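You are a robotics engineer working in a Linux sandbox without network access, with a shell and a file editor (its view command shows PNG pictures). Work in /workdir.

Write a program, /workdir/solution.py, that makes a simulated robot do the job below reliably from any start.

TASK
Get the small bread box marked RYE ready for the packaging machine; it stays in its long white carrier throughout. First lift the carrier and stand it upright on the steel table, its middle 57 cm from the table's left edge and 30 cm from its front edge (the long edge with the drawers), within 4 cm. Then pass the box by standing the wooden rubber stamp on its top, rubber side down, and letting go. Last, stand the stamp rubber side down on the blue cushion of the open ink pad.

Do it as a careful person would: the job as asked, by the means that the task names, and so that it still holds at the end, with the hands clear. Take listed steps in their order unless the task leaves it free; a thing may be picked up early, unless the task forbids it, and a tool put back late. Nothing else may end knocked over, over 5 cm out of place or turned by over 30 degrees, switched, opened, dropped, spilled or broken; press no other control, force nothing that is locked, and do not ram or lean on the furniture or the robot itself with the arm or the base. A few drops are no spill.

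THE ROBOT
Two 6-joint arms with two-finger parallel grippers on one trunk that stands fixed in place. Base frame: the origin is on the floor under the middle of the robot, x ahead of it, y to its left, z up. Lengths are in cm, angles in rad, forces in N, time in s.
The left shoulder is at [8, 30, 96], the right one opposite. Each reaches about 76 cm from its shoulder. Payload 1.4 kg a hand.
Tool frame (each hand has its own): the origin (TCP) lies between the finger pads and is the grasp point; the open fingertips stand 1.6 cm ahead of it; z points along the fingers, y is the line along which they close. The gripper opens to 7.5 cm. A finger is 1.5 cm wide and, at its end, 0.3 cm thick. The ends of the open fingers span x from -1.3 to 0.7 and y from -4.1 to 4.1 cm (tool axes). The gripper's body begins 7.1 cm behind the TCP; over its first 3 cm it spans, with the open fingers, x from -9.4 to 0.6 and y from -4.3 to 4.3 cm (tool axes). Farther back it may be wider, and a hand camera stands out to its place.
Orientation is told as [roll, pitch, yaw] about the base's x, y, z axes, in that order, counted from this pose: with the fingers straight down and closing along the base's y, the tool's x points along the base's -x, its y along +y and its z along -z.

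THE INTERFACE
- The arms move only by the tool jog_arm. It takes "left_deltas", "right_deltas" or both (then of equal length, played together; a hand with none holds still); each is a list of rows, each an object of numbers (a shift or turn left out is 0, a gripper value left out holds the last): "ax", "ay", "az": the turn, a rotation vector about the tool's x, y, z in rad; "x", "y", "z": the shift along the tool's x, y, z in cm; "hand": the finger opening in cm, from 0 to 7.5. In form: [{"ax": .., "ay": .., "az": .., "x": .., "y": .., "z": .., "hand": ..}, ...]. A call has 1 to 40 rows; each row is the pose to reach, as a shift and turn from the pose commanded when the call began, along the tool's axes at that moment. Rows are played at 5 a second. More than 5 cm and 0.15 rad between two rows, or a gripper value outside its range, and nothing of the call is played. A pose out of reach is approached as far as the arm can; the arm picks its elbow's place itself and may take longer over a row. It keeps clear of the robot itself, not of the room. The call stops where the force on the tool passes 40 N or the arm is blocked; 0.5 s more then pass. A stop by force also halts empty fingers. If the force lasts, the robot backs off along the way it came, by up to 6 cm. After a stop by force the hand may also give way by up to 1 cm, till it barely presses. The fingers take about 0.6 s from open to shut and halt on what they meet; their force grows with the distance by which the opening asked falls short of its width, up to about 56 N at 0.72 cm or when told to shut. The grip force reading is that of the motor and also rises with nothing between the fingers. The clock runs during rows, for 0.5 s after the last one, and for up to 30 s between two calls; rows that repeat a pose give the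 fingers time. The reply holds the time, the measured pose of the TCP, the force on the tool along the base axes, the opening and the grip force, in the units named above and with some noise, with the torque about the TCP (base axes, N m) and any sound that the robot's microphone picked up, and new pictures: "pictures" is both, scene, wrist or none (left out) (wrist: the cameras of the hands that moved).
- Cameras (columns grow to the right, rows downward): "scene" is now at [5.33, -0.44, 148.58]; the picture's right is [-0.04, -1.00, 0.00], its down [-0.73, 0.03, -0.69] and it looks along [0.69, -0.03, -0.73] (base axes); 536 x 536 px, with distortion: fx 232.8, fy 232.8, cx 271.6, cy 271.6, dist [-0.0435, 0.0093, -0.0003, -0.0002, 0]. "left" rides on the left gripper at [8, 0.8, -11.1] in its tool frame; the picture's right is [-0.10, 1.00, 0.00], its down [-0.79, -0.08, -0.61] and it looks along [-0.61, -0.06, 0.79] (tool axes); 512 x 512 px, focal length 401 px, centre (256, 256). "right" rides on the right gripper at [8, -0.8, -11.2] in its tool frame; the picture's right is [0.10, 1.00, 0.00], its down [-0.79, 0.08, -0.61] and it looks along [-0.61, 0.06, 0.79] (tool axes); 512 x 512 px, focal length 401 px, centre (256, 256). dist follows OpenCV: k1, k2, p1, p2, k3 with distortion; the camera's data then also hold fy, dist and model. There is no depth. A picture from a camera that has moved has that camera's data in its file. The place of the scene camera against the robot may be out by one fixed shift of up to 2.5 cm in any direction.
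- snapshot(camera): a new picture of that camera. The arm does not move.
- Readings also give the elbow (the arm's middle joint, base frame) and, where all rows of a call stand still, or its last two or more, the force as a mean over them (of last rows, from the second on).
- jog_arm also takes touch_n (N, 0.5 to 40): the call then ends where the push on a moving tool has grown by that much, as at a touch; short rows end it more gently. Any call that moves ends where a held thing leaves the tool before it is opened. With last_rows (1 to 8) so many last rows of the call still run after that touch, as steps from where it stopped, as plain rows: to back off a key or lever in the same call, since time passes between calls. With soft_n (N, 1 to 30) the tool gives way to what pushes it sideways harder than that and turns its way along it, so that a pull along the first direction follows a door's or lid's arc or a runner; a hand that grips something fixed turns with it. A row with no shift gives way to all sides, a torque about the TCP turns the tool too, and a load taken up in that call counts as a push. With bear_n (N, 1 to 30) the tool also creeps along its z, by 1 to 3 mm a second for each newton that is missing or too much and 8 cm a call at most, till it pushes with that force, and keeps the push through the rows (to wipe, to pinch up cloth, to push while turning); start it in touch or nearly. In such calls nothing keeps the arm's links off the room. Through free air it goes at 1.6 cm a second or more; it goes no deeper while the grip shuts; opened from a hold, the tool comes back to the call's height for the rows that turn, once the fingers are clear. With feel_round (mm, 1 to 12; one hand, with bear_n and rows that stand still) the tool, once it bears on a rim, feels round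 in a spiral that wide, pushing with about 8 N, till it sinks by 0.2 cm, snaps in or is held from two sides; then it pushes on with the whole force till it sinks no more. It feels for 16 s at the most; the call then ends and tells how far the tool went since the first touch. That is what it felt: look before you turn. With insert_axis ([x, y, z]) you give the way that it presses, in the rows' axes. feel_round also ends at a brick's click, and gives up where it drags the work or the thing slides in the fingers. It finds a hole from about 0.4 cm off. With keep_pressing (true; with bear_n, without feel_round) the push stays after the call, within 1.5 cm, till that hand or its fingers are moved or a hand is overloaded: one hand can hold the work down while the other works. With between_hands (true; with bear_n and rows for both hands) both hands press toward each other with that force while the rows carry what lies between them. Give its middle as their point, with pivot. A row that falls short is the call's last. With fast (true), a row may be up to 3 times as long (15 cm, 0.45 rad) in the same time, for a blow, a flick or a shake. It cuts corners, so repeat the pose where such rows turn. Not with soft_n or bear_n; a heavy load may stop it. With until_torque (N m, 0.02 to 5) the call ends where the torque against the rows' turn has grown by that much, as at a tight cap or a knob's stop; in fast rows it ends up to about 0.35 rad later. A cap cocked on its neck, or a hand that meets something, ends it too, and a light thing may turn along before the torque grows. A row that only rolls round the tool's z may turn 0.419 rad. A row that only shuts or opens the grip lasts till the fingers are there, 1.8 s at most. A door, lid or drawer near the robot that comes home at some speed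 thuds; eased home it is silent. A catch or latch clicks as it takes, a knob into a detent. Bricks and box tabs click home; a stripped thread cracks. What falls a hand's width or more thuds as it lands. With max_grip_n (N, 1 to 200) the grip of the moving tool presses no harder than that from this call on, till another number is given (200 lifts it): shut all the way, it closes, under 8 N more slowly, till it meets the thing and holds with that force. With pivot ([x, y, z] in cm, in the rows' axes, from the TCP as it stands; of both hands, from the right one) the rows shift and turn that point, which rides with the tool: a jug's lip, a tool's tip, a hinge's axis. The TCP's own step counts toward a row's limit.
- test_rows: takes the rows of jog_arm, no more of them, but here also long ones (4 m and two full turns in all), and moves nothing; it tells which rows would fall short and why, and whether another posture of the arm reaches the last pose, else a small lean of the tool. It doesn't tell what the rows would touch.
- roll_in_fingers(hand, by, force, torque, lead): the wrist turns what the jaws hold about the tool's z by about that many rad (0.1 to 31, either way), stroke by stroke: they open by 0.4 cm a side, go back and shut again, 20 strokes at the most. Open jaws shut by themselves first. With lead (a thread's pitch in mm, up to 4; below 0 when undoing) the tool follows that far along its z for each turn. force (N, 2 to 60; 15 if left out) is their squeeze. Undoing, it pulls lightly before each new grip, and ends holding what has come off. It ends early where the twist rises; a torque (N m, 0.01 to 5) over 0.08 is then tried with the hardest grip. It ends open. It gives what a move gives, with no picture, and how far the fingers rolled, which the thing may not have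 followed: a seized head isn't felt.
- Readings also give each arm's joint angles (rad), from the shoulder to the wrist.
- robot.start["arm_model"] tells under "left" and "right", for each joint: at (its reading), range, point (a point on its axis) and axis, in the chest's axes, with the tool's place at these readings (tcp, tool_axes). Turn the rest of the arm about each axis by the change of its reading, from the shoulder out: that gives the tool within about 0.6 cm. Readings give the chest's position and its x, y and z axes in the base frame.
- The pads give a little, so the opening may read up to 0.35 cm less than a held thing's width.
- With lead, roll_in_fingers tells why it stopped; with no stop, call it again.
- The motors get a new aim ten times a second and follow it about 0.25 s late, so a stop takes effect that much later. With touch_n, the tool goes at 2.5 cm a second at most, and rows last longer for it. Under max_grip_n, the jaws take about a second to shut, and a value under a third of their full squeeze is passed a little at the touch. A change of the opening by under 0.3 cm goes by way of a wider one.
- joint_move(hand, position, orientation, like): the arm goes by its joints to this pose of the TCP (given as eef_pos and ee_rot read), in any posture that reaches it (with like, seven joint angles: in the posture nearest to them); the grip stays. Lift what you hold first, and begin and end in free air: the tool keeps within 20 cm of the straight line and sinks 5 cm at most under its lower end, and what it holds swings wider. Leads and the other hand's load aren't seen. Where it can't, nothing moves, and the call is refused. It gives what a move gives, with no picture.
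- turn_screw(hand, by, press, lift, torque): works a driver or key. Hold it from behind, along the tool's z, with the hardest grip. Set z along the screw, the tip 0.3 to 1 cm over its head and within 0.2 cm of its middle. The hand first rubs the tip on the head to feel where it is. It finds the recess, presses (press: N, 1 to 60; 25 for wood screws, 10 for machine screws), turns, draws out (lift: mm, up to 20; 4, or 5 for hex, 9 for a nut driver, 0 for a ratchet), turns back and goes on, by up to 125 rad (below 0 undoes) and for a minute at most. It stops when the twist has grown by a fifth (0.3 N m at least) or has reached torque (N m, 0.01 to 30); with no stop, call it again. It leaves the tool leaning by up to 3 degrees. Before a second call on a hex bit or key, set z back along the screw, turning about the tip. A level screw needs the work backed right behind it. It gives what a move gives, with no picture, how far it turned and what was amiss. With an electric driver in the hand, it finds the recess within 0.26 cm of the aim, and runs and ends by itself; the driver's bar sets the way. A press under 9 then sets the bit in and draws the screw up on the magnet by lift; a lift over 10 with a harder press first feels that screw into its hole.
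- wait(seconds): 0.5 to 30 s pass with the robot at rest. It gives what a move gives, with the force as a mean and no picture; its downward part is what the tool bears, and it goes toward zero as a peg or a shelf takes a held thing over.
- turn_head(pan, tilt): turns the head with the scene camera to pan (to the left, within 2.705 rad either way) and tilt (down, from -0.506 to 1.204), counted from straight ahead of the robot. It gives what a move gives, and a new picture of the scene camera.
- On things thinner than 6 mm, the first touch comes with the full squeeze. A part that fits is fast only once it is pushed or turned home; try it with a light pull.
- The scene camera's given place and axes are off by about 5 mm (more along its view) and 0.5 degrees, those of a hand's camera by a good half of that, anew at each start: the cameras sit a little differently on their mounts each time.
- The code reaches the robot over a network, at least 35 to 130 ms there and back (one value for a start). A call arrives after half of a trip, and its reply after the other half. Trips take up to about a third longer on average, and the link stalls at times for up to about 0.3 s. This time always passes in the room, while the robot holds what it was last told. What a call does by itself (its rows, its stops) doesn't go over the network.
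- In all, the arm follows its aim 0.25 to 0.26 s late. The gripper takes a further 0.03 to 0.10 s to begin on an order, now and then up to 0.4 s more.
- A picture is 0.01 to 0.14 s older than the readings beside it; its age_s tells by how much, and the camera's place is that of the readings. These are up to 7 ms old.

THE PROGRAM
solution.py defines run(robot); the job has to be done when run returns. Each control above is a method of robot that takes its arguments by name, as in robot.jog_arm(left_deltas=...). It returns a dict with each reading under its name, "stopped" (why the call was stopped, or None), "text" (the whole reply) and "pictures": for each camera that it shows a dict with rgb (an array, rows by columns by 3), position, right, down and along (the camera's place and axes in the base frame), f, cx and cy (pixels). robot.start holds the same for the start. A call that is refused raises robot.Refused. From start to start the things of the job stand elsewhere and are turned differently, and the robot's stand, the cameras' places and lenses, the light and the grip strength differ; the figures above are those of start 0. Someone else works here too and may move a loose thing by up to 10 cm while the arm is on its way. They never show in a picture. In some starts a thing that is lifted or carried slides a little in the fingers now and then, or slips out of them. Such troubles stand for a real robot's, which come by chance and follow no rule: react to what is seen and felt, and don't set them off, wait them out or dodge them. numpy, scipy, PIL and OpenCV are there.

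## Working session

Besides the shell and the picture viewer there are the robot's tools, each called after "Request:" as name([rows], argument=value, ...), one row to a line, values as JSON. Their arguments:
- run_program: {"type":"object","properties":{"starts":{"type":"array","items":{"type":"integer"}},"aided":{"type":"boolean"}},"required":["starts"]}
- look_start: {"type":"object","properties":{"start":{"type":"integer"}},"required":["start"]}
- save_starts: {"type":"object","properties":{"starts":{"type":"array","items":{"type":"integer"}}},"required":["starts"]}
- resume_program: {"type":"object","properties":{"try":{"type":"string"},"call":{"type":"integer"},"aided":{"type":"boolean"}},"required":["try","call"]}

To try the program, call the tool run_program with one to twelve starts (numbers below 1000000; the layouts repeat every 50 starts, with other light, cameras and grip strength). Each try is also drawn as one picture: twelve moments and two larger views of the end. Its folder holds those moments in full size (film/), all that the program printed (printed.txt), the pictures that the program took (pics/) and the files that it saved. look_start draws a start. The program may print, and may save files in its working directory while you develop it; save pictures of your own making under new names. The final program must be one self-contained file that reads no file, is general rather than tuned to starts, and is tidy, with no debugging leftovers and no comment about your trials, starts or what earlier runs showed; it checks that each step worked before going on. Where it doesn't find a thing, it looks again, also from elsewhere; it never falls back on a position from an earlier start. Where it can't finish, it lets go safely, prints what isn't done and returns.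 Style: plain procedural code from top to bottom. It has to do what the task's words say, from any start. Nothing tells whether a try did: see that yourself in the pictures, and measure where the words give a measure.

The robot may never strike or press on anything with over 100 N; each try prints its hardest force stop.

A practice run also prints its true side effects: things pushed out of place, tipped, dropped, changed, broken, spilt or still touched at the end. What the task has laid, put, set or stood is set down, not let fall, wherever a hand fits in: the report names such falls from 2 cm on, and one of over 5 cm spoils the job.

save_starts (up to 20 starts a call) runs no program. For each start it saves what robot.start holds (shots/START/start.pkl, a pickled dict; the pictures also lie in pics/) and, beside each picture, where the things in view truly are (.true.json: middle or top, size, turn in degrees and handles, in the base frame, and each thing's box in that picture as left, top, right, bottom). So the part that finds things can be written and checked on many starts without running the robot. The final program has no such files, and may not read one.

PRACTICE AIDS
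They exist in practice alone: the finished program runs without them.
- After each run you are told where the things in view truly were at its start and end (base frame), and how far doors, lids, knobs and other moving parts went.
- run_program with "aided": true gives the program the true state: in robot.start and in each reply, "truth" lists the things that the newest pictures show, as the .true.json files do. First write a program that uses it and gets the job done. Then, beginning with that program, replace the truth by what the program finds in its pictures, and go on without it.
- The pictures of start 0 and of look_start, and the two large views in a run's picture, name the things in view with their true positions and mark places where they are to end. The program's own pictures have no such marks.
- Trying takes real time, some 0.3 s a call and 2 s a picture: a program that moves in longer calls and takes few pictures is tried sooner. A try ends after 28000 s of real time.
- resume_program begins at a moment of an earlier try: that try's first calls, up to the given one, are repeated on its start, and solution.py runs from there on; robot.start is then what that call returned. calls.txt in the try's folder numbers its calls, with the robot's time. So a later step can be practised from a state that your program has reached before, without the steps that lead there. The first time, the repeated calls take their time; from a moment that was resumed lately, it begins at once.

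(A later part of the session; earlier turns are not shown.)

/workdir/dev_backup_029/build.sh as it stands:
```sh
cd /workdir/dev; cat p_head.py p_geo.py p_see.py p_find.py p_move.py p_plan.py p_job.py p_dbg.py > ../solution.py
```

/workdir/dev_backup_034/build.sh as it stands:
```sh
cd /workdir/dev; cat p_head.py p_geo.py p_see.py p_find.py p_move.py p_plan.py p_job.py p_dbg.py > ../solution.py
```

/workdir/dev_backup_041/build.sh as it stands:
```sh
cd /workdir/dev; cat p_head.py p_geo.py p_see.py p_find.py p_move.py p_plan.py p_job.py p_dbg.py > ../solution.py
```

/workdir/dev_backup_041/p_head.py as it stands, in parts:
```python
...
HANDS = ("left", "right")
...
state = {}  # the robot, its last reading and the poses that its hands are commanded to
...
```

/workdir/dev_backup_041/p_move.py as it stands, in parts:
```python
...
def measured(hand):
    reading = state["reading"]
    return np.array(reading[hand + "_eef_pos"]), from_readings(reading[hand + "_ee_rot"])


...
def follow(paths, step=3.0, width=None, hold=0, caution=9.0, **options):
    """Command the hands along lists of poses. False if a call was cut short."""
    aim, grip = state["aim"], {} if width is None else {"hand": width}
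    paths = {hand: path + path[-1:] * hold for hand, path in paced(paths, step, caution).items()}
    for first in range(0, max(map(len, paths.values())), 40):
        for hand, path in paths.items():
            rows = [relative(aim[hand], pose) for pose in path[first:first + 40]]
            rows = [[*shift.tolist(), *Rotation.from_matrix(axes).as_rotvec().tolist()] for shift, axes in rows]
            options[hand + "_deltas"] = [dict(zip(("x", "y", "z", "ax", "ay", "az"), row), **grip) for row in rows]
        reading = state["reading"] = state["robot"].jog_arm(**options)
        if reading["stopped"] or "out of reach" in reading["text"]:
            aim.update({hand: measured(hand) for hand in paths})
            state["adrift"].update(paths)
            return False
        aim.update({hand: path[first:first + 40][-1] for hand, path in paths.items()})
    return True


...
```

View /workdir/dev/a41.png

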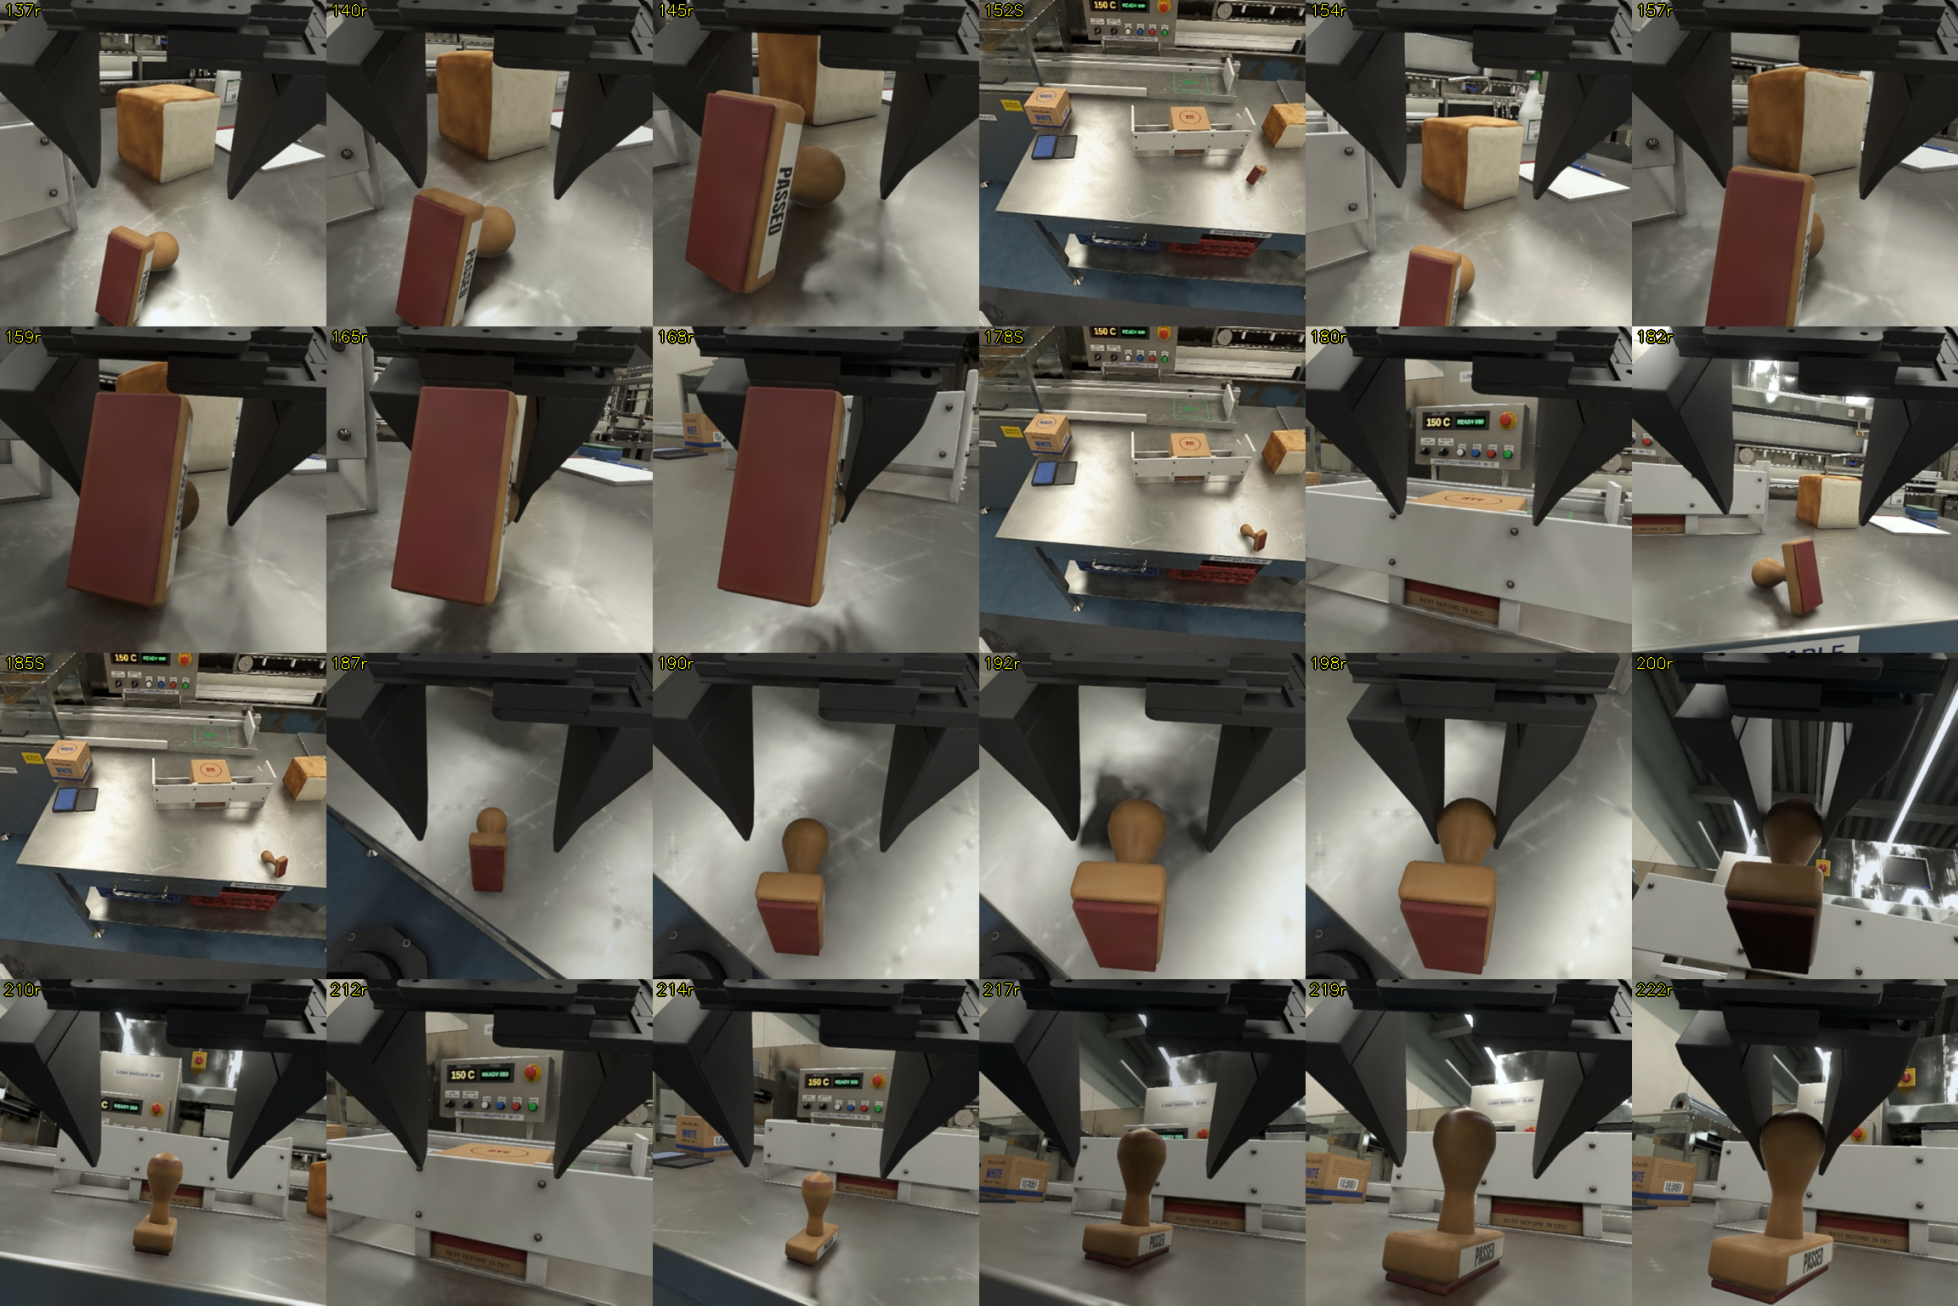

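View /workdir/dev/b41.png

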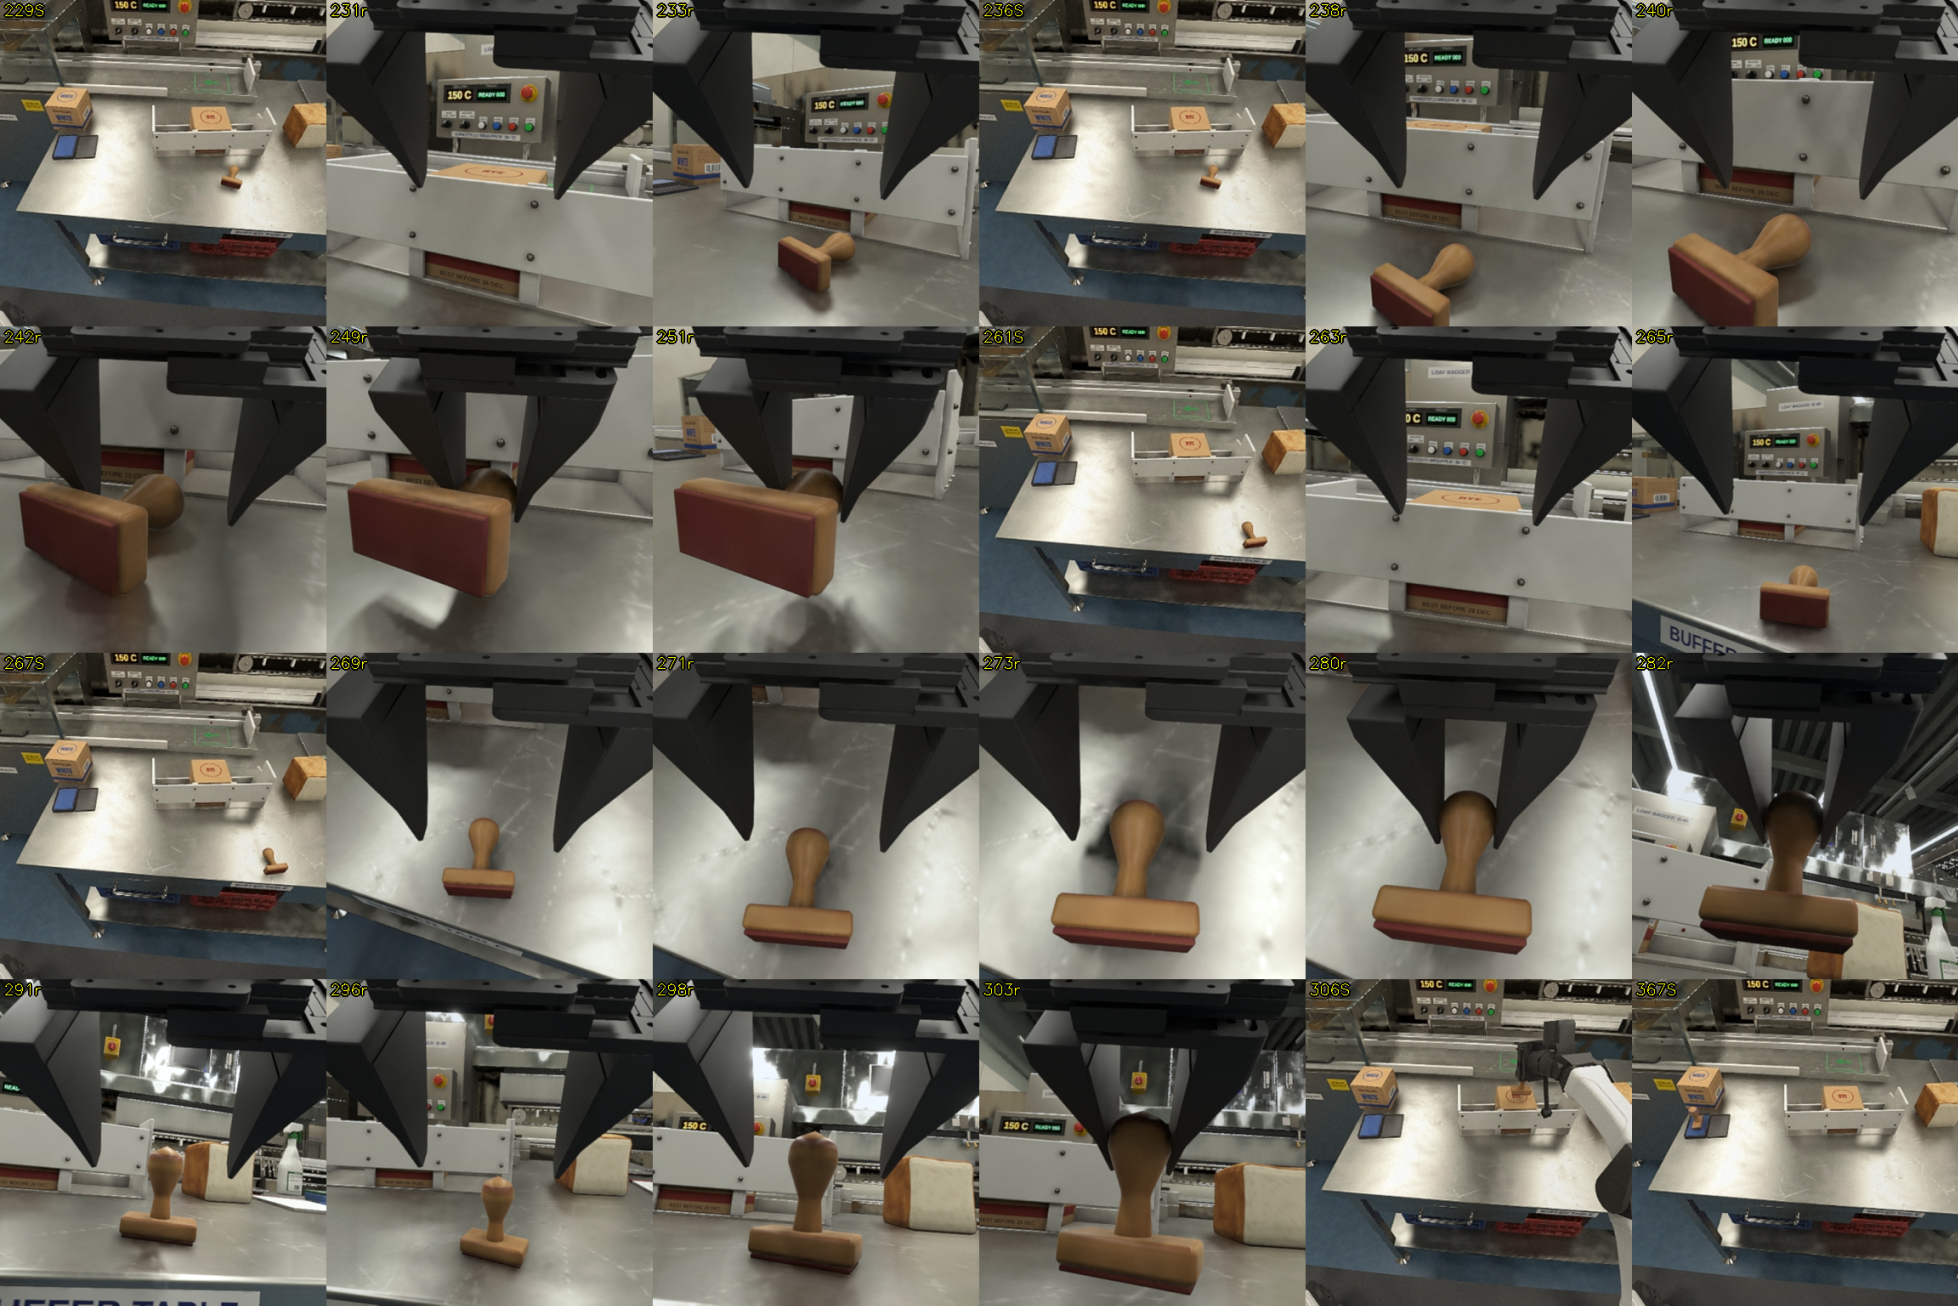

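```bash
cd /workdir/runs; cat */log.txt | grep TEXT | sed 's/[0-9.-]\+/N/g' | cut -c1-150 | sort | uniq -c | sort -rn | head -30; echo; grep -l -i "leaves\|left the\|slip" */log.txt | tr '\n' ' '; echo; ls | cut -c1-3 | uniq -c | tr '\n' ' '
```

```text
     33    TEXT stopped in row N (right hand): the held thing left the tool; the commanded pose is now the measured one
     33    TEXT stopped in row N (right hand): the arm was blocked; the commanded pose is now the measured one
     20    TEXT stopped in row N (left hand): the held thing left the tool; the commanded pose is now the measured one
      8    TEXT right hand out of reach, approached as far as the arm can: row N (row N: the arm is stretched; short by N cm and N rad)
      6    TEXT heard: thud
      3    TEXT stopped in row N (right hand): the force on the tool passed its limit at N N (the readings are from after the stop); the commanded pose is now
      2    TEXT heard: thud, thud
      1    TEXT right hand out of reach, approached as far as the arm can: row N (row N: joint N at its end (N is at the shoulder); short by N cm and N rad)
      1    TEXT left hand out of reach, approached as far as the arm can: row N (row N: joint N at its end (N is at the shoulder); short by N cm and N rad)

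017_start21/log.txt 018_start19/log.txt 020_start53/log.txt 020_start58/log.txt 020_start62/log.txt 021_start67/log.txt 021_start69/log.txt 021_start71/log.txt 021_start72/log.txt 025_start79/log.txt 027_start111/log.txt 027_start112/log.txt 027_start117/log.txt 028_start201/log.txt 029_start152/log.txt 029_start163/log.txt 029_start201/log.txt 030_start201/log.txt 030_start253/log.txt 032_start34/log.txt 033_start34/log.txt 033_start71/log.txt 034_start305/log.txt 034_start85/log.txt 035_start124/log.txt 035_start135/log.txt 036_start369/log.txt 036_start389/log.txt 037_start401/log.txt 037_start451/log.txt 039_start500/log.txt 039_start501/log.txt 039_start513/log.txt 039_start522/log.txt 042_start42/log.txt 
      1 002       1 004       1 005       1 006       2 007       2 008       1 009       6 010      10 011       1 012       1 013       6 014       1 015       1 016       8 017       8 018       4 019      12 020      12 021      12 025       6 026      12 027      12 028       6 029      12 030      10 031       1 032       6 033      12 034       8 035      12 036       4 037       1 038       6 039      12 040      10 041       3 042       1 043 
```

```bash
cd /workdir/runs; for f in $(grep -l "left the tool" */log.txt); do d=$(dirname $f); aided=$(grep -c "^      = " $f); echo "$d aided=$aided: $(grep -B3 'left the tool' $f | grep -v TEXT | grep '^#' | awk '{print $1,$2,$5,$(NF-2)}' | tail -n 40 | awk '{a[NR]=$0} END{printf "%s", ""}') $(grep -n 'left the tool' $f | sed 's/.*(\(.*\) hand).*/\1/' | tr '\n' ' ')"; done; echo; grep -n -B14 -A14 "left the tool" 042_start42/log.txt | cut -c1-170
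```

```text
017_start21 aided=117:  left 
018_start19 aided=70:  right 
020_start53 aided=54:  right left 
020_start58 aided=42:  right 
020_start62 aided=78:  left right right 
021_start67 aided=54:  right 
021_start69 aided=36:  right 
021_start71 aided=53:  left right right 
021_start72 aided=48:  left 
025_start79 aided=49:  left 
027_start111 aided=45:  right right 
027_start112 aided=76:  left left right right 
027_start117 aided=57:  left 
028_start201 aided=25:  right 
029_start152 aided=40:  right left left right 
029_start163 aided=45:  left 
029_start201 aided=50:  left 
030_start201 aided=17:  right 
030_start253 aided=52:  right right 
032_start34 aided=73:  right right 
033_start34 aided=59:  left left 
033_start71 aided=49:  right 
034_start305 aided=56:  right 
034_start85 aided=29:  right 
035_start124 aided=59:  left right 
035_start135 aided=48:  left 
036_start369 aided=49:  right 
036_start389 aided=40:  right 
037_start401 aided=44:  right 
037_start451 aided=52:  right 
039_start500 aided=43:  right right 
039_start501 aided=44:  right left 
039_start513 aided=36:  left 
039_start522 aided=46:  left 
042_start42 aided=40:  right 

76-#43 snapshot ['right']
77->> carrier by hands {left: <54.8 -17.9 86.0 y1 t2>, right: <54.2 -17.6 87.8 y1 t6>}
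78->> carry plan (<70.4 -24.0 86.0 y-0 t0>, {left: <-3.0 19.0 11.7 y180 t105>, right: <-1.9 -18.6 10.7 y180 t120>})
79-#44 l [50.9, 1.2, 100.8] dip 15 hd 2 q 1.82 Fz -0 w 7.48 t 66
80-#44 r [52.2, -36.2, 101.3] dip 26 hd 1 q 2.04 Fz -2 w 7.48 t 66
81-#45 l [51.2, 0.9, 97.8] dip 14 hd 2 q 1.87 Fz 2 w 7.48 t 68
82-#45 r [52.7, -36.3, 98.9] dip 25 hd 1 q 2.12 Fz 4 w 7.48 t 68
83-#46 l [51.3, 1.0, 97.8] dip 14 hd 1 q 1.87 Fz 2 w 0.78 t 69
84-#46 r [52.6, -36.7, 98.7] dip 25 hd 1 q 2.12 Fz 4 w 0.78 t 69
85-      = walled loaf carrier [54.3, -18.0, 92.9] y0.0 t0
86-#47 snapshot ['left']
87-#48 snapshot ['right']
88-#49 l [57.4, -1.9, 98.7] dip 19 hd -1 q 1.39 Fz -6 w 0.84 t 73
89-#49 r [61.6, -39.8, 109.4] dip 14 hd -1 q 1.61 Fz -2 w 0.00 t 73
90:   TEXT stopped in row 14 (right hand): the held thing left the tool; the commanded pose is now the measured one
91-      = walled loaf carrier [60.1, -20.8, 93.1] y-1.0 t1
92-#50 l [57.3, -1.9, 98.2] dip 19 hd -1 q 1.41 Fz -0 w 0.84 t 74
93-      = walled loaf carrier [60.1, -20.8, 92.9] y-1.0 t0
94-#51 l [57.4, -1.9, 98.3] dip 19 hd -1 q 1.41 Fz -7 w 0.84 t 76
95-#51 r [61.6, -39.7, 109.4] dip 14 hd -1 q 1.61 Fz 0 w 0.00 t 76
96-#52 l [57.6, -1.9, 100.0] dip 17 hd -1 q 1.41 Fz -2 w 7.51 t 77
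97-#52 r [61.6, -39.7, 109.4] dip 14 hd -0 q 1.61 Fz 0 w 7.51 t 77
98-#53 l [45.9, -2.0, 107.8] dip 16 hd -1 q 1.63 Fz -0 w 7.51 t 80
99-#53 r [49.7, -39.5, 116.8] dip 13 hd -1 q 1.79 Fz 2 w 7.51 t 80
100-#54 l [28.0, 47.8, 109.8] dip 34 hd 25 q 2.01 Fz -4 w 7.51 t 84
101-#54 r [28.0, -48.2, 110.5] dip 34 hd -25 q 1.98 Fz 1 w 7.51 t 84
102-#55 joint_move ['left', [28.0, 48.0, 110.0], [2.7755575615628914e-17, -0.9599310885968811, 0.43633231299858233], [-0.857, -0.557, 0.0, 2.014, 0.752, 1.213, -0.232]]
103-#56 joint_move ['right', [28.0, -48.0, 110.0], [-2.7755575615628914e-17, -0.9599310885968811, -0.43633231299858233], [-0.846, -0.546, 0.0, 1.983, 0.766, 1.237, -0.239
104-#57 turn_head [0.08, 0.87]
```

```bash
cd /workdir; cat > solution.py <<'E'
def run(robot):
    def show(tag, r):
        print(tag, r["left_eef_pos"], r["right_eef_pos"], r["right_ee_rot"], r["left_gripper_width"], r["right_gripper_width"], "|", r["stopped"])
        print("   ", [l for l in r["text"].split("\n") if not l.startswith(("clock", "left_", "right_", "chest", "head"))])
    show("left down", robot.jog_arm(left_deltas=[{"x": -0.5}, {"x": -1.0}, {"x": -1.5}, {"x": -2.0}]))
    show("right still", robot.jog_arm(right_deltas=[{}] * 4))
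    show("left down", robot.jog_arm(left_deltas=[{"x": -0.5}, {"x": -1.0}, {"x": -1.5}, {"x": -2.0}]))
    show("right still", robot.jog_arm(right_deltas=[{}] * 4))
E
```

```text
(no output)
```

Request:
resume_program(try="041_start45", call=21, aided=true)

```text
start 45: the program ran to its end; ended at 40 s after 4 calls; force stops 0; side effects: carrier is still touched; picture: runs/044_start45/film.png
truly, at the start (base frame, cm): walled loaf carrier middle [50.1, -10.1, 92.9], turned 0.0 degrees; buffer table top [80.0, -24.0, 86.0], turned -90.0 degrees; rubber stamp middle [47.3, 20.5, 89.9], turned -40.0 degrees; small rye bread box middle [50.6, -10.0, 92.0], turned -90.0 degrees; ink pad top [64.7, 27.4, 87.4], turned 107.0 degrees; ink pad middle [61.2, 26.3, 86.8], turned 107.0 degrees; tool drawer middle [57.5, 11.0, 74.3], slid to 0.0 (shut 0.0, open 36.0); small white bread box middle [77.6, 31.0, 91.5], turned -92.0 degrees; supply drawer middle [57.5, -59.0, 74.3], slid to 0.0 (shut 0.0, open 36.0)
truly, at the end (base frame, cm): walled loaf carrier middle [49.1, -8.8, 95.0], turned -1.0 degrees; buffer table top [80.0, -24.0, 86.0], turned -90.0 degrees; rubber stamp middle [47.3, 20.5, 89.9], turned -40.0 degrees; small rye bread box middle [49.5, -8.6, 94.1], turned -91.0 degrees; ink pad middle [61.2, 26.3, 86.8], turned 107.0 degrees; tool drawer middle [57.5, 11.0, 74.3], slid to 0.0 (shut 0.0, open 36.0); bread block middle [80.0, -45.0, 91.9]; small white bread box middle [77.6, 31.0, 91.5], turned -92.0 degrees; supply drawer middle [57.5, -59.0, 74.3], slid to 0.0 (shut 0.0, open 36.0)
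truly, parts that move: tool drawer slides from 0 (shut) to 360 (open) mm: 0 at the start, 0 to 0 on the way, 0 at the end; supply drawer slides from 0 (shut) to 360 (open) mm: 0 at the start, 0 to 0 on the way, 0 at the end
left down [47.32, 9.6, 100.98] [49.9, -28.16, 107.97] [-0.03, -1.253, 0.045] 0.77 0.0 | stopped in row 2 (right hand): the held thing left the tool; the commanded pose is now the measured one
    ["left joints allow a turn about the tool's z of: [2.269, -1.745]", 'stopped in row 2 (right hand): the held thing left the tool; the commanded pose is now the measured one']
right still [47.32, 9.6, 100.95] [49.9, -28.16, 107.97] [-0.03, -1.253, 0.045] 0.77 0.0 | None
    ["right joints allow a turn about the tool's z of: [2.094, -2.094]"]
left down [47.74, 9.65, 101.31] [49.9, -28.16, 107.97] [-0.03, -1.253, 0.045] 0.77 0.0 | None
    ["left joints allow a turn about the tool's z of: [2.269, -1.745]"]
right still [47.74, 9.64, 101.32] [49.9, -28.16, 107.98] [-0.03, -1.253, 0.045] 0.77 0.0 | None
    ["right joints allow a turn about the tool's z of: [2.094, -2.094]"]
```

```bash
cd /workdir; cp final_041.py solution.py
```

```text
(no output)
```

```bash
cd /workdir/dev; python3 - <<'E'
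s=open('p_move.py').read()
old='''            aim.update({hand: measured(hand) for hand in paths})
            state["adrift"].update(paths)
            return False
'''
new='''            aim.update({hand: measured(hand) for hand in HANDS})
            state["adrift"].update(HANDS)
            return False
'''
assert old in s
s=s.replace(old,new)
old='''    """Command the hands along lists of poses. False if a call was cut short."""
'''
new='''    """Command the hands along lists of poses. False if a call was cut short, which may reset an idle hand too."""
'''
assert old in s
s=s.replace(old,new)
open('p_move.py','w').write(s)
E
bash build.sh
```

```text
(no output)
```

Request:
run_program(starts=[700,701,702,703,704,705,706,707,708,709,710,711], aided=true)

```text
start 700: the program ran to its end; ended at 213 s after 118 calls; force stops 0; side effects: none; picture: runs/045_start700/film.png
truly, at the start (base frame, cm): walled loaf carrier middle [54.5, -15.4, 92.9], turned 0.0 degrees; buffer table top [80.0, -39.0, 86.0], turned -90.0 degrees; rubber stamp middle [51.5, 11.6, 89.9], turned -143.0 degrees; small rye bread box middle [55.0, -15.3, 92.0], turned -90.0 degrees; ink pad top [66.2, 26.2, 87.4], turned 79.0 degrees; ink pad middle [62.6, 26.9, 86.8], turned 79.0 degrees; tool drawer middle [57.5, -4.0, 74.3], slid to 0.0 (shut 0.0, open 36.0); small white bread box middle [82.0, 25.7, 91.5], turned -92.0 degrees
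truly, at the end (base frame, cm): walled loaf carrier middle [70.1, -23.8, 92.9], turned 0.0 degrees; buffer table top [80.0, -39.0, 86.0], turned -90.0 degrees; rubber stamp middle [66.6, 26.0, 91.3], turned -103.0 degrees; small rye bread box middle [70.6, -23.7, 92.0], turned -90.0 degrees; ink pad top [66.2, 26.2, 87.4], turned 79.0 degrees
truly, parts that move: tool drawer slides from 0 (shut) to 360 (open) mm: 0 at the start, 0 to 0 on the way, 0 at the end; supply drawer slides from 0 (shut) to 360 (open) mm: 0 at the start, 0 to 0 on the way, 0 at the end; feed pusher slides from 0 (shut) to 1280 (open) mm: 0 at the start, 0 to 0 on the way, 0 at the end; tunnel guard lid turns from 0 (shut) to 195 (open) degrees: -0 at the start, -0 to -0 on the way, -0 at the end
Done.

start 701: the program ran to its end; ended at 242 s after 123 calls; force stops 0; side effects: none; picture: runs/045_start701/film.png
truly, at the start (base frame, cm): walled loaf carrier middle [58.2, -15.1, 92.9], turned 0.0 degrees; buffer table top [90.0, -29.0, 86.0], turned -90.0 degrees; rubber stamp middle [55.0, 20.2, 89.9], turned -166.0 degrees; small rye bread box middle [58.7, -15.0, 92.0], turned -90.0 degrees; ink pad top [72.4, 24.5, 87.4], turned 176.0 degrees; ink pad middle [72.2, 20.9, 86.8], turned 176.0 degrees; tool drawer middle [67.5, 6.0, 74.3], slid to 0.0 (shut 0.0, open 36.0)
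truly, at the end (base frame, cm): walled loaf carrier middle [78.4, -13.9, 92.9], turned 8.0 degrees; buffer table top [90.0, -29.0, 86.0], turned -90.0 degrees; rubber stamp middle [72.8, 24.6, 91.3], turned 176.0 degrees; small rye bread box middle [78.8, -13.7, 92.0], turned -82.0 degrees; ink pad top [72.4, 24.5, 87.4], turned 176.0 degrees
truly, parts that move: tool drawer slides from 0 (shut) to 360 (open) mm: 0 at the start, 0 to 0 on the way, 0 at the end; supply drawer slides from 0 (shut) to 360 (open) mm: 0 at the start, 0 to 0 on the way, 0 at the end; feed pusher slides from 0 (shut) to 1280 (open) mm: 0 at the start, 0 to 0 on the way, 0 at the end
Done.

start 702: the program ran to its end; ended at 235 s after 130 calls; force stops 0; side effects: none; picture: runs/045_start702/film.png
truly, at the start (base frame, cm): walled loaf carrier middle [51.0, -15.1, 92.9], turned 0.0 degrees; buffer table top [80.0, -29.0, 86.0], turned -90.0 degrees; rubber stamp middle [43.5, 13.5, 89.9], turned -169.0 degrees; small rye bread box middle [51.5, -15.0, 92.0], turned -90.0 degrees; ink pad top [62.8, 23.0, 87.4], turned 41.0 degrees; ink pad middle [60.4, 25.7, 86.8], turned 41.0 degrees; tool drawer middle [57.5, 6.0, 74.3], slid to 0.0 (shut 0.0, open 36.0); small white bread box middle [78.5, 26.0, 91.5], turned -92.0 degrees
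truly, at the end (base frame, cm): walled loaf carrier middle [70.4, -14.7, 92.9], turned 0.0 degrees; buffer table top [80.0, -29.0, 86.0], turned -90.0 degrees; rubber stamp middle [62.8, 22.4, 91.3], turned -140.0 degrees; small rye bread box middle [70.9, -14.6, 92.0], turned -90.0 degrees; ink pad top [62.8, 23.0, 87.4], turned 41.0 degrees
truly, parts that move: tool drawer slides from 0 (shut) to 360 (open) mm: 0 at the start, 0 to 0 on the way, 0 at the end; supply drawer slides from 0 (shut) to 360 (open) mm: 0 at the start, 0 to 0 on the way, 0 at the end; feed pusher slides from 0 (shut) to 1280 (open) mm: 0 at the start, 0 to 0 on the way, 0 at the end
Done.

start 703: the program ran to its end; ended at 197 s after 113 calls; force stops 0; side effects: none; picture: runs/045_start703/film.png
truly, at the start (base frame, cm): walled loaf carrier middle [44.6, -10.1, 92.9], turned 0.0 degrees; buffer table top [75.0, -24.0, 86.0], turned -90.0 degrees; rubber stamp middle [40.4, 27.9, 89.9], turned 102.0 degrees; small rye bread box middle [45.1, -10.0, 92.0], turned -90.0 degrees; ink pad top [60.2, 29.2, 87.4], turned 96.0 degrees; supply drawer middle [52.5, -59.0, 74.3], slid to 0.0 (shut 0.0, open 36.0); ink pad middle [56.6, 28.8, 86.8], turned 96.0 degrees; tool drawer middle [52.5, 11.0, 74.3], slid to 0.0 (shut 0.0, open 36.0); bread block middle [75.0, -45.0, 91.9]; small white bread box middle [72.1, 31.0, 91.5], turned -92.0 degrees; writing pad middle [75.0, -65.0, 86.4], turned -94.0 degrees
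truly, at the end (base frame, cm): walled loaf carrier middle [66.0, -10.5, 92.9], turned 0.0 degrees; buffer table top [75.0, -24.0, 86.0], turned -90.0 degrees; rubber stamp middle [60.5, 28.9, 91.3], turned 94.0 degrees; small rye bread box middle [66.5, -10.4, 92.0], turned -90.0 degrees; ink pad top [60.2, 29.2, 87.4], turned 96.0 degrees; ink pad middle [56.6, 28.8, 86.8], turned 96.0 degrees; supply drawer middle [52.5, -59.0, 74.3], slid to 0.0 (shut 0.0, open 36.0)
truly, parts that move: supply drawer slides from 0 (shut) to 360 (open) mm: 0 at the start, 0 to 0 on the way, 0 at the end; tool drawer slides from 0 (shut) to 360 (open) mm: 0 at the start, 0 to 0 on the way, 0 at the end; feed pusher slides from 0 (shut) to 1280 (open) mm: 0 at the start, 0 to 0 on the way, 0 at the end
Done.

start 704: the program ran to its end; ended at 205 s after 116 calls; force stops 0; side effects: none; picture: runs/045_start704/film.png
truly, at the start (base frame, cm): walled loaf carrier middle [49.5, -4.2, 92.9], turned 0.0 degrees; buffer table top [75.0, -24.0, 86.0], turned -90.0 degrees; rubber stamp middle [40.5, 27.9, 89.9], turned 60.0 degrees; small rye bread box middle [50.0, -4.1, 92.0], turned -90.0 degrees; ink pad top [71.1, 22.8, 87.4], turned 179.0 degrees; tool drawer middle [52.5, 11.0, 74.3], slid to 0.0 (shut 0.0, open 36.0); supply drawer middle [52.5, -59.0, 74.3], slid to 0.0 (shut 0.0, open 36.0); bread block middle [75.0, -45.0, 91.9]; ink pad middle [71.0, 19.2, 86.8], turned 179.0 degrees
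truly, at the end (base frame, cm): walled loaf carrier middle [66.2, -10.5, 92.9], turned -1.0 degrees; buffer table top [75.0, -24.0, 86.0], turned -90.0 degrees; rubber stamp middle [70.9, 23.0, 91.3], turned -3.0 degrees; small rye bread box middle [66.6, -10.3, 92.0], turned -91.0 degrees; ink pad top [71.1, 22.8, 87.4], turned 179.0 degrees
truly, parts that move: tool drawer slides from 0 (shut) to 360 (open) mm: 0 at the start, 0 to 0 on the way, 0 at the end; supply drawer slides from 0 (shut) to 360 (open) mm: 0 at the start, 0 to 0 on the way, 0 at the end; feed pusher slides from 0 (shut) to 1280 (open) mm: 0 at the start, 0 to 0 on the way, 0 at the end
Done.

start 705: the program ran to its end; ended at 203 s after 113 calls; force stops 0; side effects: none; picture: runs/045_start705/film.png
truly, at the start (base frame, cm): walled loaf carrier middle [54.5, -16.2, 92.9], turned 0.0 degrees; buffer table top [80.0, -39.0, 86.0], turned -90.0 degrees; rubber stamp middle [47.2, 17.5, 89.9], turned 154.0 degrees; small rye bread box middle [55.0, -16.1, 92.0], turned -90.0 degrees; ink pad top [66.6, 11.4, 87.4], turned 72.0 degrees; ink pad middle [63.2, 12.5, 86.8], turned 72.0 degrees; tool drawer middle [57.5, -4.0, 74.3], slid to 0.0 (shut 0.0, open 36.0); small white bread box middle [82.0, 24.9, 91.5], turned -92.0 degrees
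truly, at the end (base frame, cm): walled loaf carrier middle [69.7, -24.0, 92.9], turned 0.0 degrees; buffer table top [80.0, -39.0, 86.0], turned -90.0 degrees; rubber stamp middle [66.9, 11.1, 91.3], turned -107.0 degrees; small rye bread box middle [70.2, -23.8, 92.0], turned -90.0 degrees; ink pad top [66.6, 11.4, 87.4], turned 72.0 degrees
truly, parts that move: tool drawer slides from 0 (shut) to 360 (open) mm: 0 at the start, 0 to 0 on the way, 0 at the end; supply drawer slides from 0 (shut) to 360 (open) mm: 0 at the start, 0 to 0 on the way, 0 at the end; feed pusher slides from 0 (shut) to 1280 (open) mm: 0 at the start, 0 to 0 on the way, 0 at the end
Done.

start 706: the program ran to its end; ended at 235 s after 137 calls; force stops 0; side effects: none; picture: runs/045_start706/film.png
truly, at the start (base frame, cm): walled loaf carrier middle [49.5, 1.3, 92.9], turned 0.0 degrees; buffer table top [75.0, -19.0, 86.0], turned -90.0 degrees; rubber stamp middle [40.4, 36.4, 89.9], turned 103.0 degrees; small rye bread box middle [50.0, 1.4, 92.0], turned -90.0 degrees; tool drawer middle [52.5, 16.0, 74.3], slid to 0.0 (shut 0.0, open 36.0); supply drawer middle [52.5, -54.0, 74.3], slid to 0.0 (shut 0.0, open 36.0); ink pad middle [58.9, 38.7, 86.8], turned 91.0 degrees; bread block middle [75.0, -40.0, 91.9]
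truly, at the end (base frame, cm): walled loaf carrier middle [65.9, -5.2, 92.9], turned 0.0 degrees; buffer table top [75.0, -19.0, 86.0], turned -90.0 degrees; rubber stamp middle [63.3, 38.8, 91.3], turned 92.0 degrees; small rye bread box middle [66.4, -5.1, 92.0], turned -90.0 degrees; ink pad top [62.5, 38.7, 87.4], turned 91.0 degrees; ink pad middle [58.9, 38.7, 86.8], turned 91.0 degrees; supply drawer middle [52.5, -54.0, 74.3], slid to 0.0 (shut 0.0, open 36.0)
truly, parts that move: tool drawer slides from 0 (shut) to 360 (open) mm: 0 at the start, 0 to 0 on the way, 0 at the end; supply drawer slides from 0 (shut) to 360 (open) mm: 0 at the start, 0 to 0 on the way, 0 at the end; feed pusher slides from 0 (shut) to 1280 (open) mm: 0 at the start, 0 to 0 on the way, 0 at the end
Done.

start 707: the program ran to its end; ended at 202 s after 120 calls; force stops 0; side effects: none; picture: runs/045_start707/film.png
truly, at the start (base frame, cm): walled loaf carrier middle [44.4, -15.1, 92.9], turned 0.0 degrees; buffer table top [75.0, -29.0, 86.0], turned -90.0 degrees; rubber stamp middle [40.3, 20.8, 89.9], turned -175.0 degrees; small rye bread box middle [44.9, -15.0, 92.0], turned -90.0 degrees; ink pad top [58.1, 22.2, 87.4], turned 174.0 degrees; ink pad middle [57.7, 18.6, 86.8], turned 174.0 degrees; supply drawer middle [52.5, -64.0, 74.3], slid to 0.0 (shut 0.0, open 36.0); tool drawer middle [52.5, 6.0, 74.3], slid to 0.0 (shut 0.0, open 36.0); small white bread box middle [71.9, 26.0, 91.5], turned -92.0 degrees; bread block middle [75.0, -50.0, 91.9]
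truly, at the end (base frame, cm): walled loaf carrier middle [65.9, -16.4, 92.9], turned 0.0 degrees; buffer table top [75.0, -29.0, 86.0], turned -90.0 degrees; rubber stamp middle [57.2, 22.7, 91.3], turned 173.0 degrees; small rye bread box middle [66.3, -16.3, 92.0], turned -90.0 degrees; ink pad top [58.1, 22.2, 87.4], turned 174.0 degrees; ink pad middle [57.7, 18.6, 86.8], turned 174.0 degrees
truly, parts that move: supply drawer slides from 0 (shut) to 360 (open) mm: 0 at the start, 0 to 0 on the way, 0 at the end; tool drawer slides from 0 (shut) to 360 (open) mm: 0 at the start, 0 to 0 on the way, 0 at the end; feed pusher slides from 0 (shut) to 1280 (open) mm: 0 at the start, 0 to 0 on the way, 0 at the end
Done.

start 708: the program ran to its end; ended at 203 s after 113 calls; force stops 0; side effects: none; picture: runs/045_start708/film.png
truly, at the start (base frame, cm): walled loaf carrier middle [49.5, -5.4, 92.9], turned 0.0 degrees; buffer table top [75.0, -29.0, 86.0], turned -90.0 degrees; rubber stamp middle [39.4, 24.2, 89.9], turned 49.0 degrees; small rye bread box middle [50.0, -5.3, 92.0], turned -90.0 degrees; ink pad top [56.2, 32.3, 87.4], turned -85.0 degrees; ink pad middle [59.8, 32.6, 86.8], turned -85.0 degrees; tool drawer middle [52.5, 6.0, 74.3], slid to 0.0 (shut 0.0, open 36.0); small white bread box middle [77.0, 35.7, 91.5], turned -92.0 degrees; supply drawer middle [52.5, -64.0, 74.3], slid to 0.0 (shut 0.0, open 36.0)
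truly, at the end (base frame, cm): walled loaf carrier middle [66.0, -14.7, 92.9], turned 0.0 degrees; buffer table top [75.0, -29.0, 86.0], turned -90.0 degrees; rubber stamp middle [57.2, 32.5, 91.3], turned 95.0 degrees; small rye bread box middle [66.5, -14.6, 92.0], turned -90.0 degrees; ink pad top [56.2, 32.3, 87.4], turned -85.0 degrees; ink pad middle [59.8, 32.6, 86.8], turned -85.0 degrees
truly, parts that move: tool drawer slides from 0 (shut) to 360 (open) mm: 0 at the start, 0 to 0 on the way, 0 at the end; supply drawer slides from 0 (shut) to 360 (open) mm: 0 at the start, 0 to 0 on the way, 0 at the end; feed pusher slides from 0 (shut) to 1280 (open) mm: 0 at the start, 0 to 0 on the way, 0 at the end
Done.

start 709: the program ran to its end; ended at 207 s after 117 calls; force stops 0; side effects: none; picture: runs/045_start709/film.png
truly, at the start (base frame, cm): walled loaf carrier middle [44.8, -5.1, 92.9], turned 0.0 degrees; buffer table top [75.0, -19.0, 86.0], turned -90.0 degrees; rubber stamp middle [40.9, 24.4, 89.9], turned -150.0 degrees; small rye bread box middle [45.3, -5.0, 92.0], turned -90.0 degrees; ink pad top [60.5, 26.1, 87.4], turned 97.0 degrees; supply drawer middle [52.5, -54.0, 74.3], slid to 0.0 (shut 0.0, open 36.0); ink pad middle [56.9, 25.7, 86.8], turned 97.0 degrees; tool drawer middle [52.5, 16.0, 74.3], slid to 0.0 (shut 0.0, open 36.0); bread block middle [75.0, -40.0, 91.9]; writing pad middle [75.0, -60.0, 86.4], turned -94.0 degrees; small white bread box middle [72.3, 36.0, 91.5], turned -92.0 degrees
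truly, at the end (base frame, cm): walled loaf carrier middle [65.9, -5.2, 92.9], turned 0.0 degrees; buffer table top [75.0, -19.0, 86.0], turned -90.0 degrees; rubber stamp middle [61.0, 26.3, 91.3], turned -83.0 degrees; small rye bread box middle [66.4, -5.1, 92.0], turned -90.0 degrees; ink pad top [60.5, 26.1, 87.4], turned 97.0 degrees; supply drawer middle [52.5, -54.0, 74.3], slid to 0.0 (shut 0.0, open 36.0); ink pad middle [56.9, 25.7, 86.8], turned 97.0 degrees
truly, parts that move: supply drawer slides from 0 (shut) to 360 (open) mm: 0 at the start, 0 to 0 on the way, 0 at the end; tool drawer slides from 0 (shut) to 360 (open) mm: 0 at the start, 0 to 0 on the way, 0 at the end; feed pusher slides from 0 (shut) to 1280 (open) mm: 0 at the start, 0 to 0 on the way, 0 at the end
Done.

start 710: the program ran to its end; ended at 200 s after 116 calls; force stops 0; side effects: none; picture: runs/045_start710/film.png
truly, at the start (base frame, cm): walled loaf carrier middle [49.5, 1.1, 92.9], turned 0.0 degrees; buffer table top [75.0, -24.0, 86.0], turned -90.0 degrees; rubber stamp middle [40.5, 29.9, 89.9], turned -14.0 degrees; small rye bread box middle [50.0, 1.2, 92.0], turned -90.0 degrees; ink pad top [62.7, 20.3, 87.4], turned -84.0 degrees; ink pad middle [66.3, 20.7, 86.8], turned -84.0 degrees; tool drawer middle [52.5, 11.0, 74.3], slid to 0.0 (shut 0.0, open 36.0); supply drawer middle [52.5, -59.0, 74.3], slid to 0.0 (shut 0.0, open 36.0); bread block middle [75.0, -45.0, 91.9]; small white bread box middle [77.0, 42.2, 91.5], turned -92.0 degrees
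truly, at the end (base frame, cm): walled loaf carrier middle [66.0, -10.5, 92.9], turned -1.0 degrees; buffer table top [75.0, -24.0, 86.0], turned -90.0 degrees; rubber stamp middle [62.4, 20.3, 91.3], turned -85.0 degrees; small rye bread box middle [66.5, -10.3, 92.0], turned -91.0 degrees; ink pad top [62.7, 20.3, 87.4], turned -84.0 degrees; supply drawer middle [52.5, -59.0, 74.3], slid to 0.0 (shut 0.0, open 36.0)
truly, parts that move: tool drawer slides from 0 (shut) to 360 (open) mm: 0 at the start, 0 to 0 on the way, 0 at the end; supply drawer slides from 0 (shut) to 360 (open) mm: 0 at the start, 0 to 0 on the way, 0 at the end; feed pusher slides from 0 (shut) to 1280 (open) mm: 0 at the start, 0 to 0 on the way, 0 at the end
Done.

start 711: the program ran to its end; ended at 230 s after 133 calls; force stops 0; side effects: none; picture: runs/045_start711/film.png
truly, at the start (base frame, cm): walled loaf carrier middle [41.9, -10.1, 92.9], turned 0.0 degrees; buffer table top [75.0, -24.0, 86.0], turned -90.0 degrees; rubber stamp middle [40.5, 21.2, 89.9], turned -164.0 degrees; small rye bread box middle [42.4, -10.0, 92.0], turned -90.0 degrees; ink pad top [49.8, 21.0, 87.4], turned -90.0 degrees; ink pad middle [53.4, 21.0, 86.8], turned -90.0 degrees; tool drawer middle [52.5, 11.0, 74.3], slid to 0.0 (shut 0.0, open 36.0); supply drawer middle [52.5, -59.0, 74.3], slid to 0.0 (shut 0.0, open 36.0); small white bread box middle [69.4, 31.0, 91.5], turned -92.0 degrees; bread block middle [75.0, -45.0, 91.9]; writing pad middle [75.0, -65.0, 86.4], turned -94.0 degrees
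truly, at the end (base frame, cm): walled loaf carrier middle [66.0, -9.4, 92.9], turned -1.0 degrees; buffer table top [75.0, -24.0, 86.0], turned -90.0 degrees; rubber stamp middle [49.4, 20.9, 91.3], turned -92.0 degrees; small rye bread box middle [66.5, -9.2, 92.0], turned -91.0 degrees; ink pad top [49.8, 21.0, 87.4], turned -90.0 degrees; ink pad middle [53.4, 21.0, 86.8], turned -90.0 degrees; supply drawer middle [52.5, -59.0, 74.3], slid to 0.0 (shut 0.0, open 36.0)
truly, parts that move: tool drawer slides from 0 (shut) to 360 (open) mm: 0 at the start, 0 to 0 on the way, 0 at the end; supply drawer slides from 0 (shut) to 360 (open) mm: 0 at the start, 0 to 0 on the way, 0 at the end; feed pusher slides from 0 (shut) to 1280 (open) mm: 0 at the start, 0 to 0 on the way, 0 at the end
Done.
```

```bash
cd /workdir/runs; for d in 045_*; do echo "$d: $(grep TEXT $d/log.txt | sed 's/; the commanded.*//; s/ *TEXT//' | tr '\n' '|')"; done
```

```text
045_start700: 
045_start701: 
045_start702:  stopped in row 1 (right hand): the held thing left the tool|
045_start703: 
045_start704: 
045_start705: 
045_start706:  stopped in row 1 (left hand): the held thing left the tool|
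045_start707: 
045_start708: 
045_start709: 
045_start710: 
045_start711: 
```

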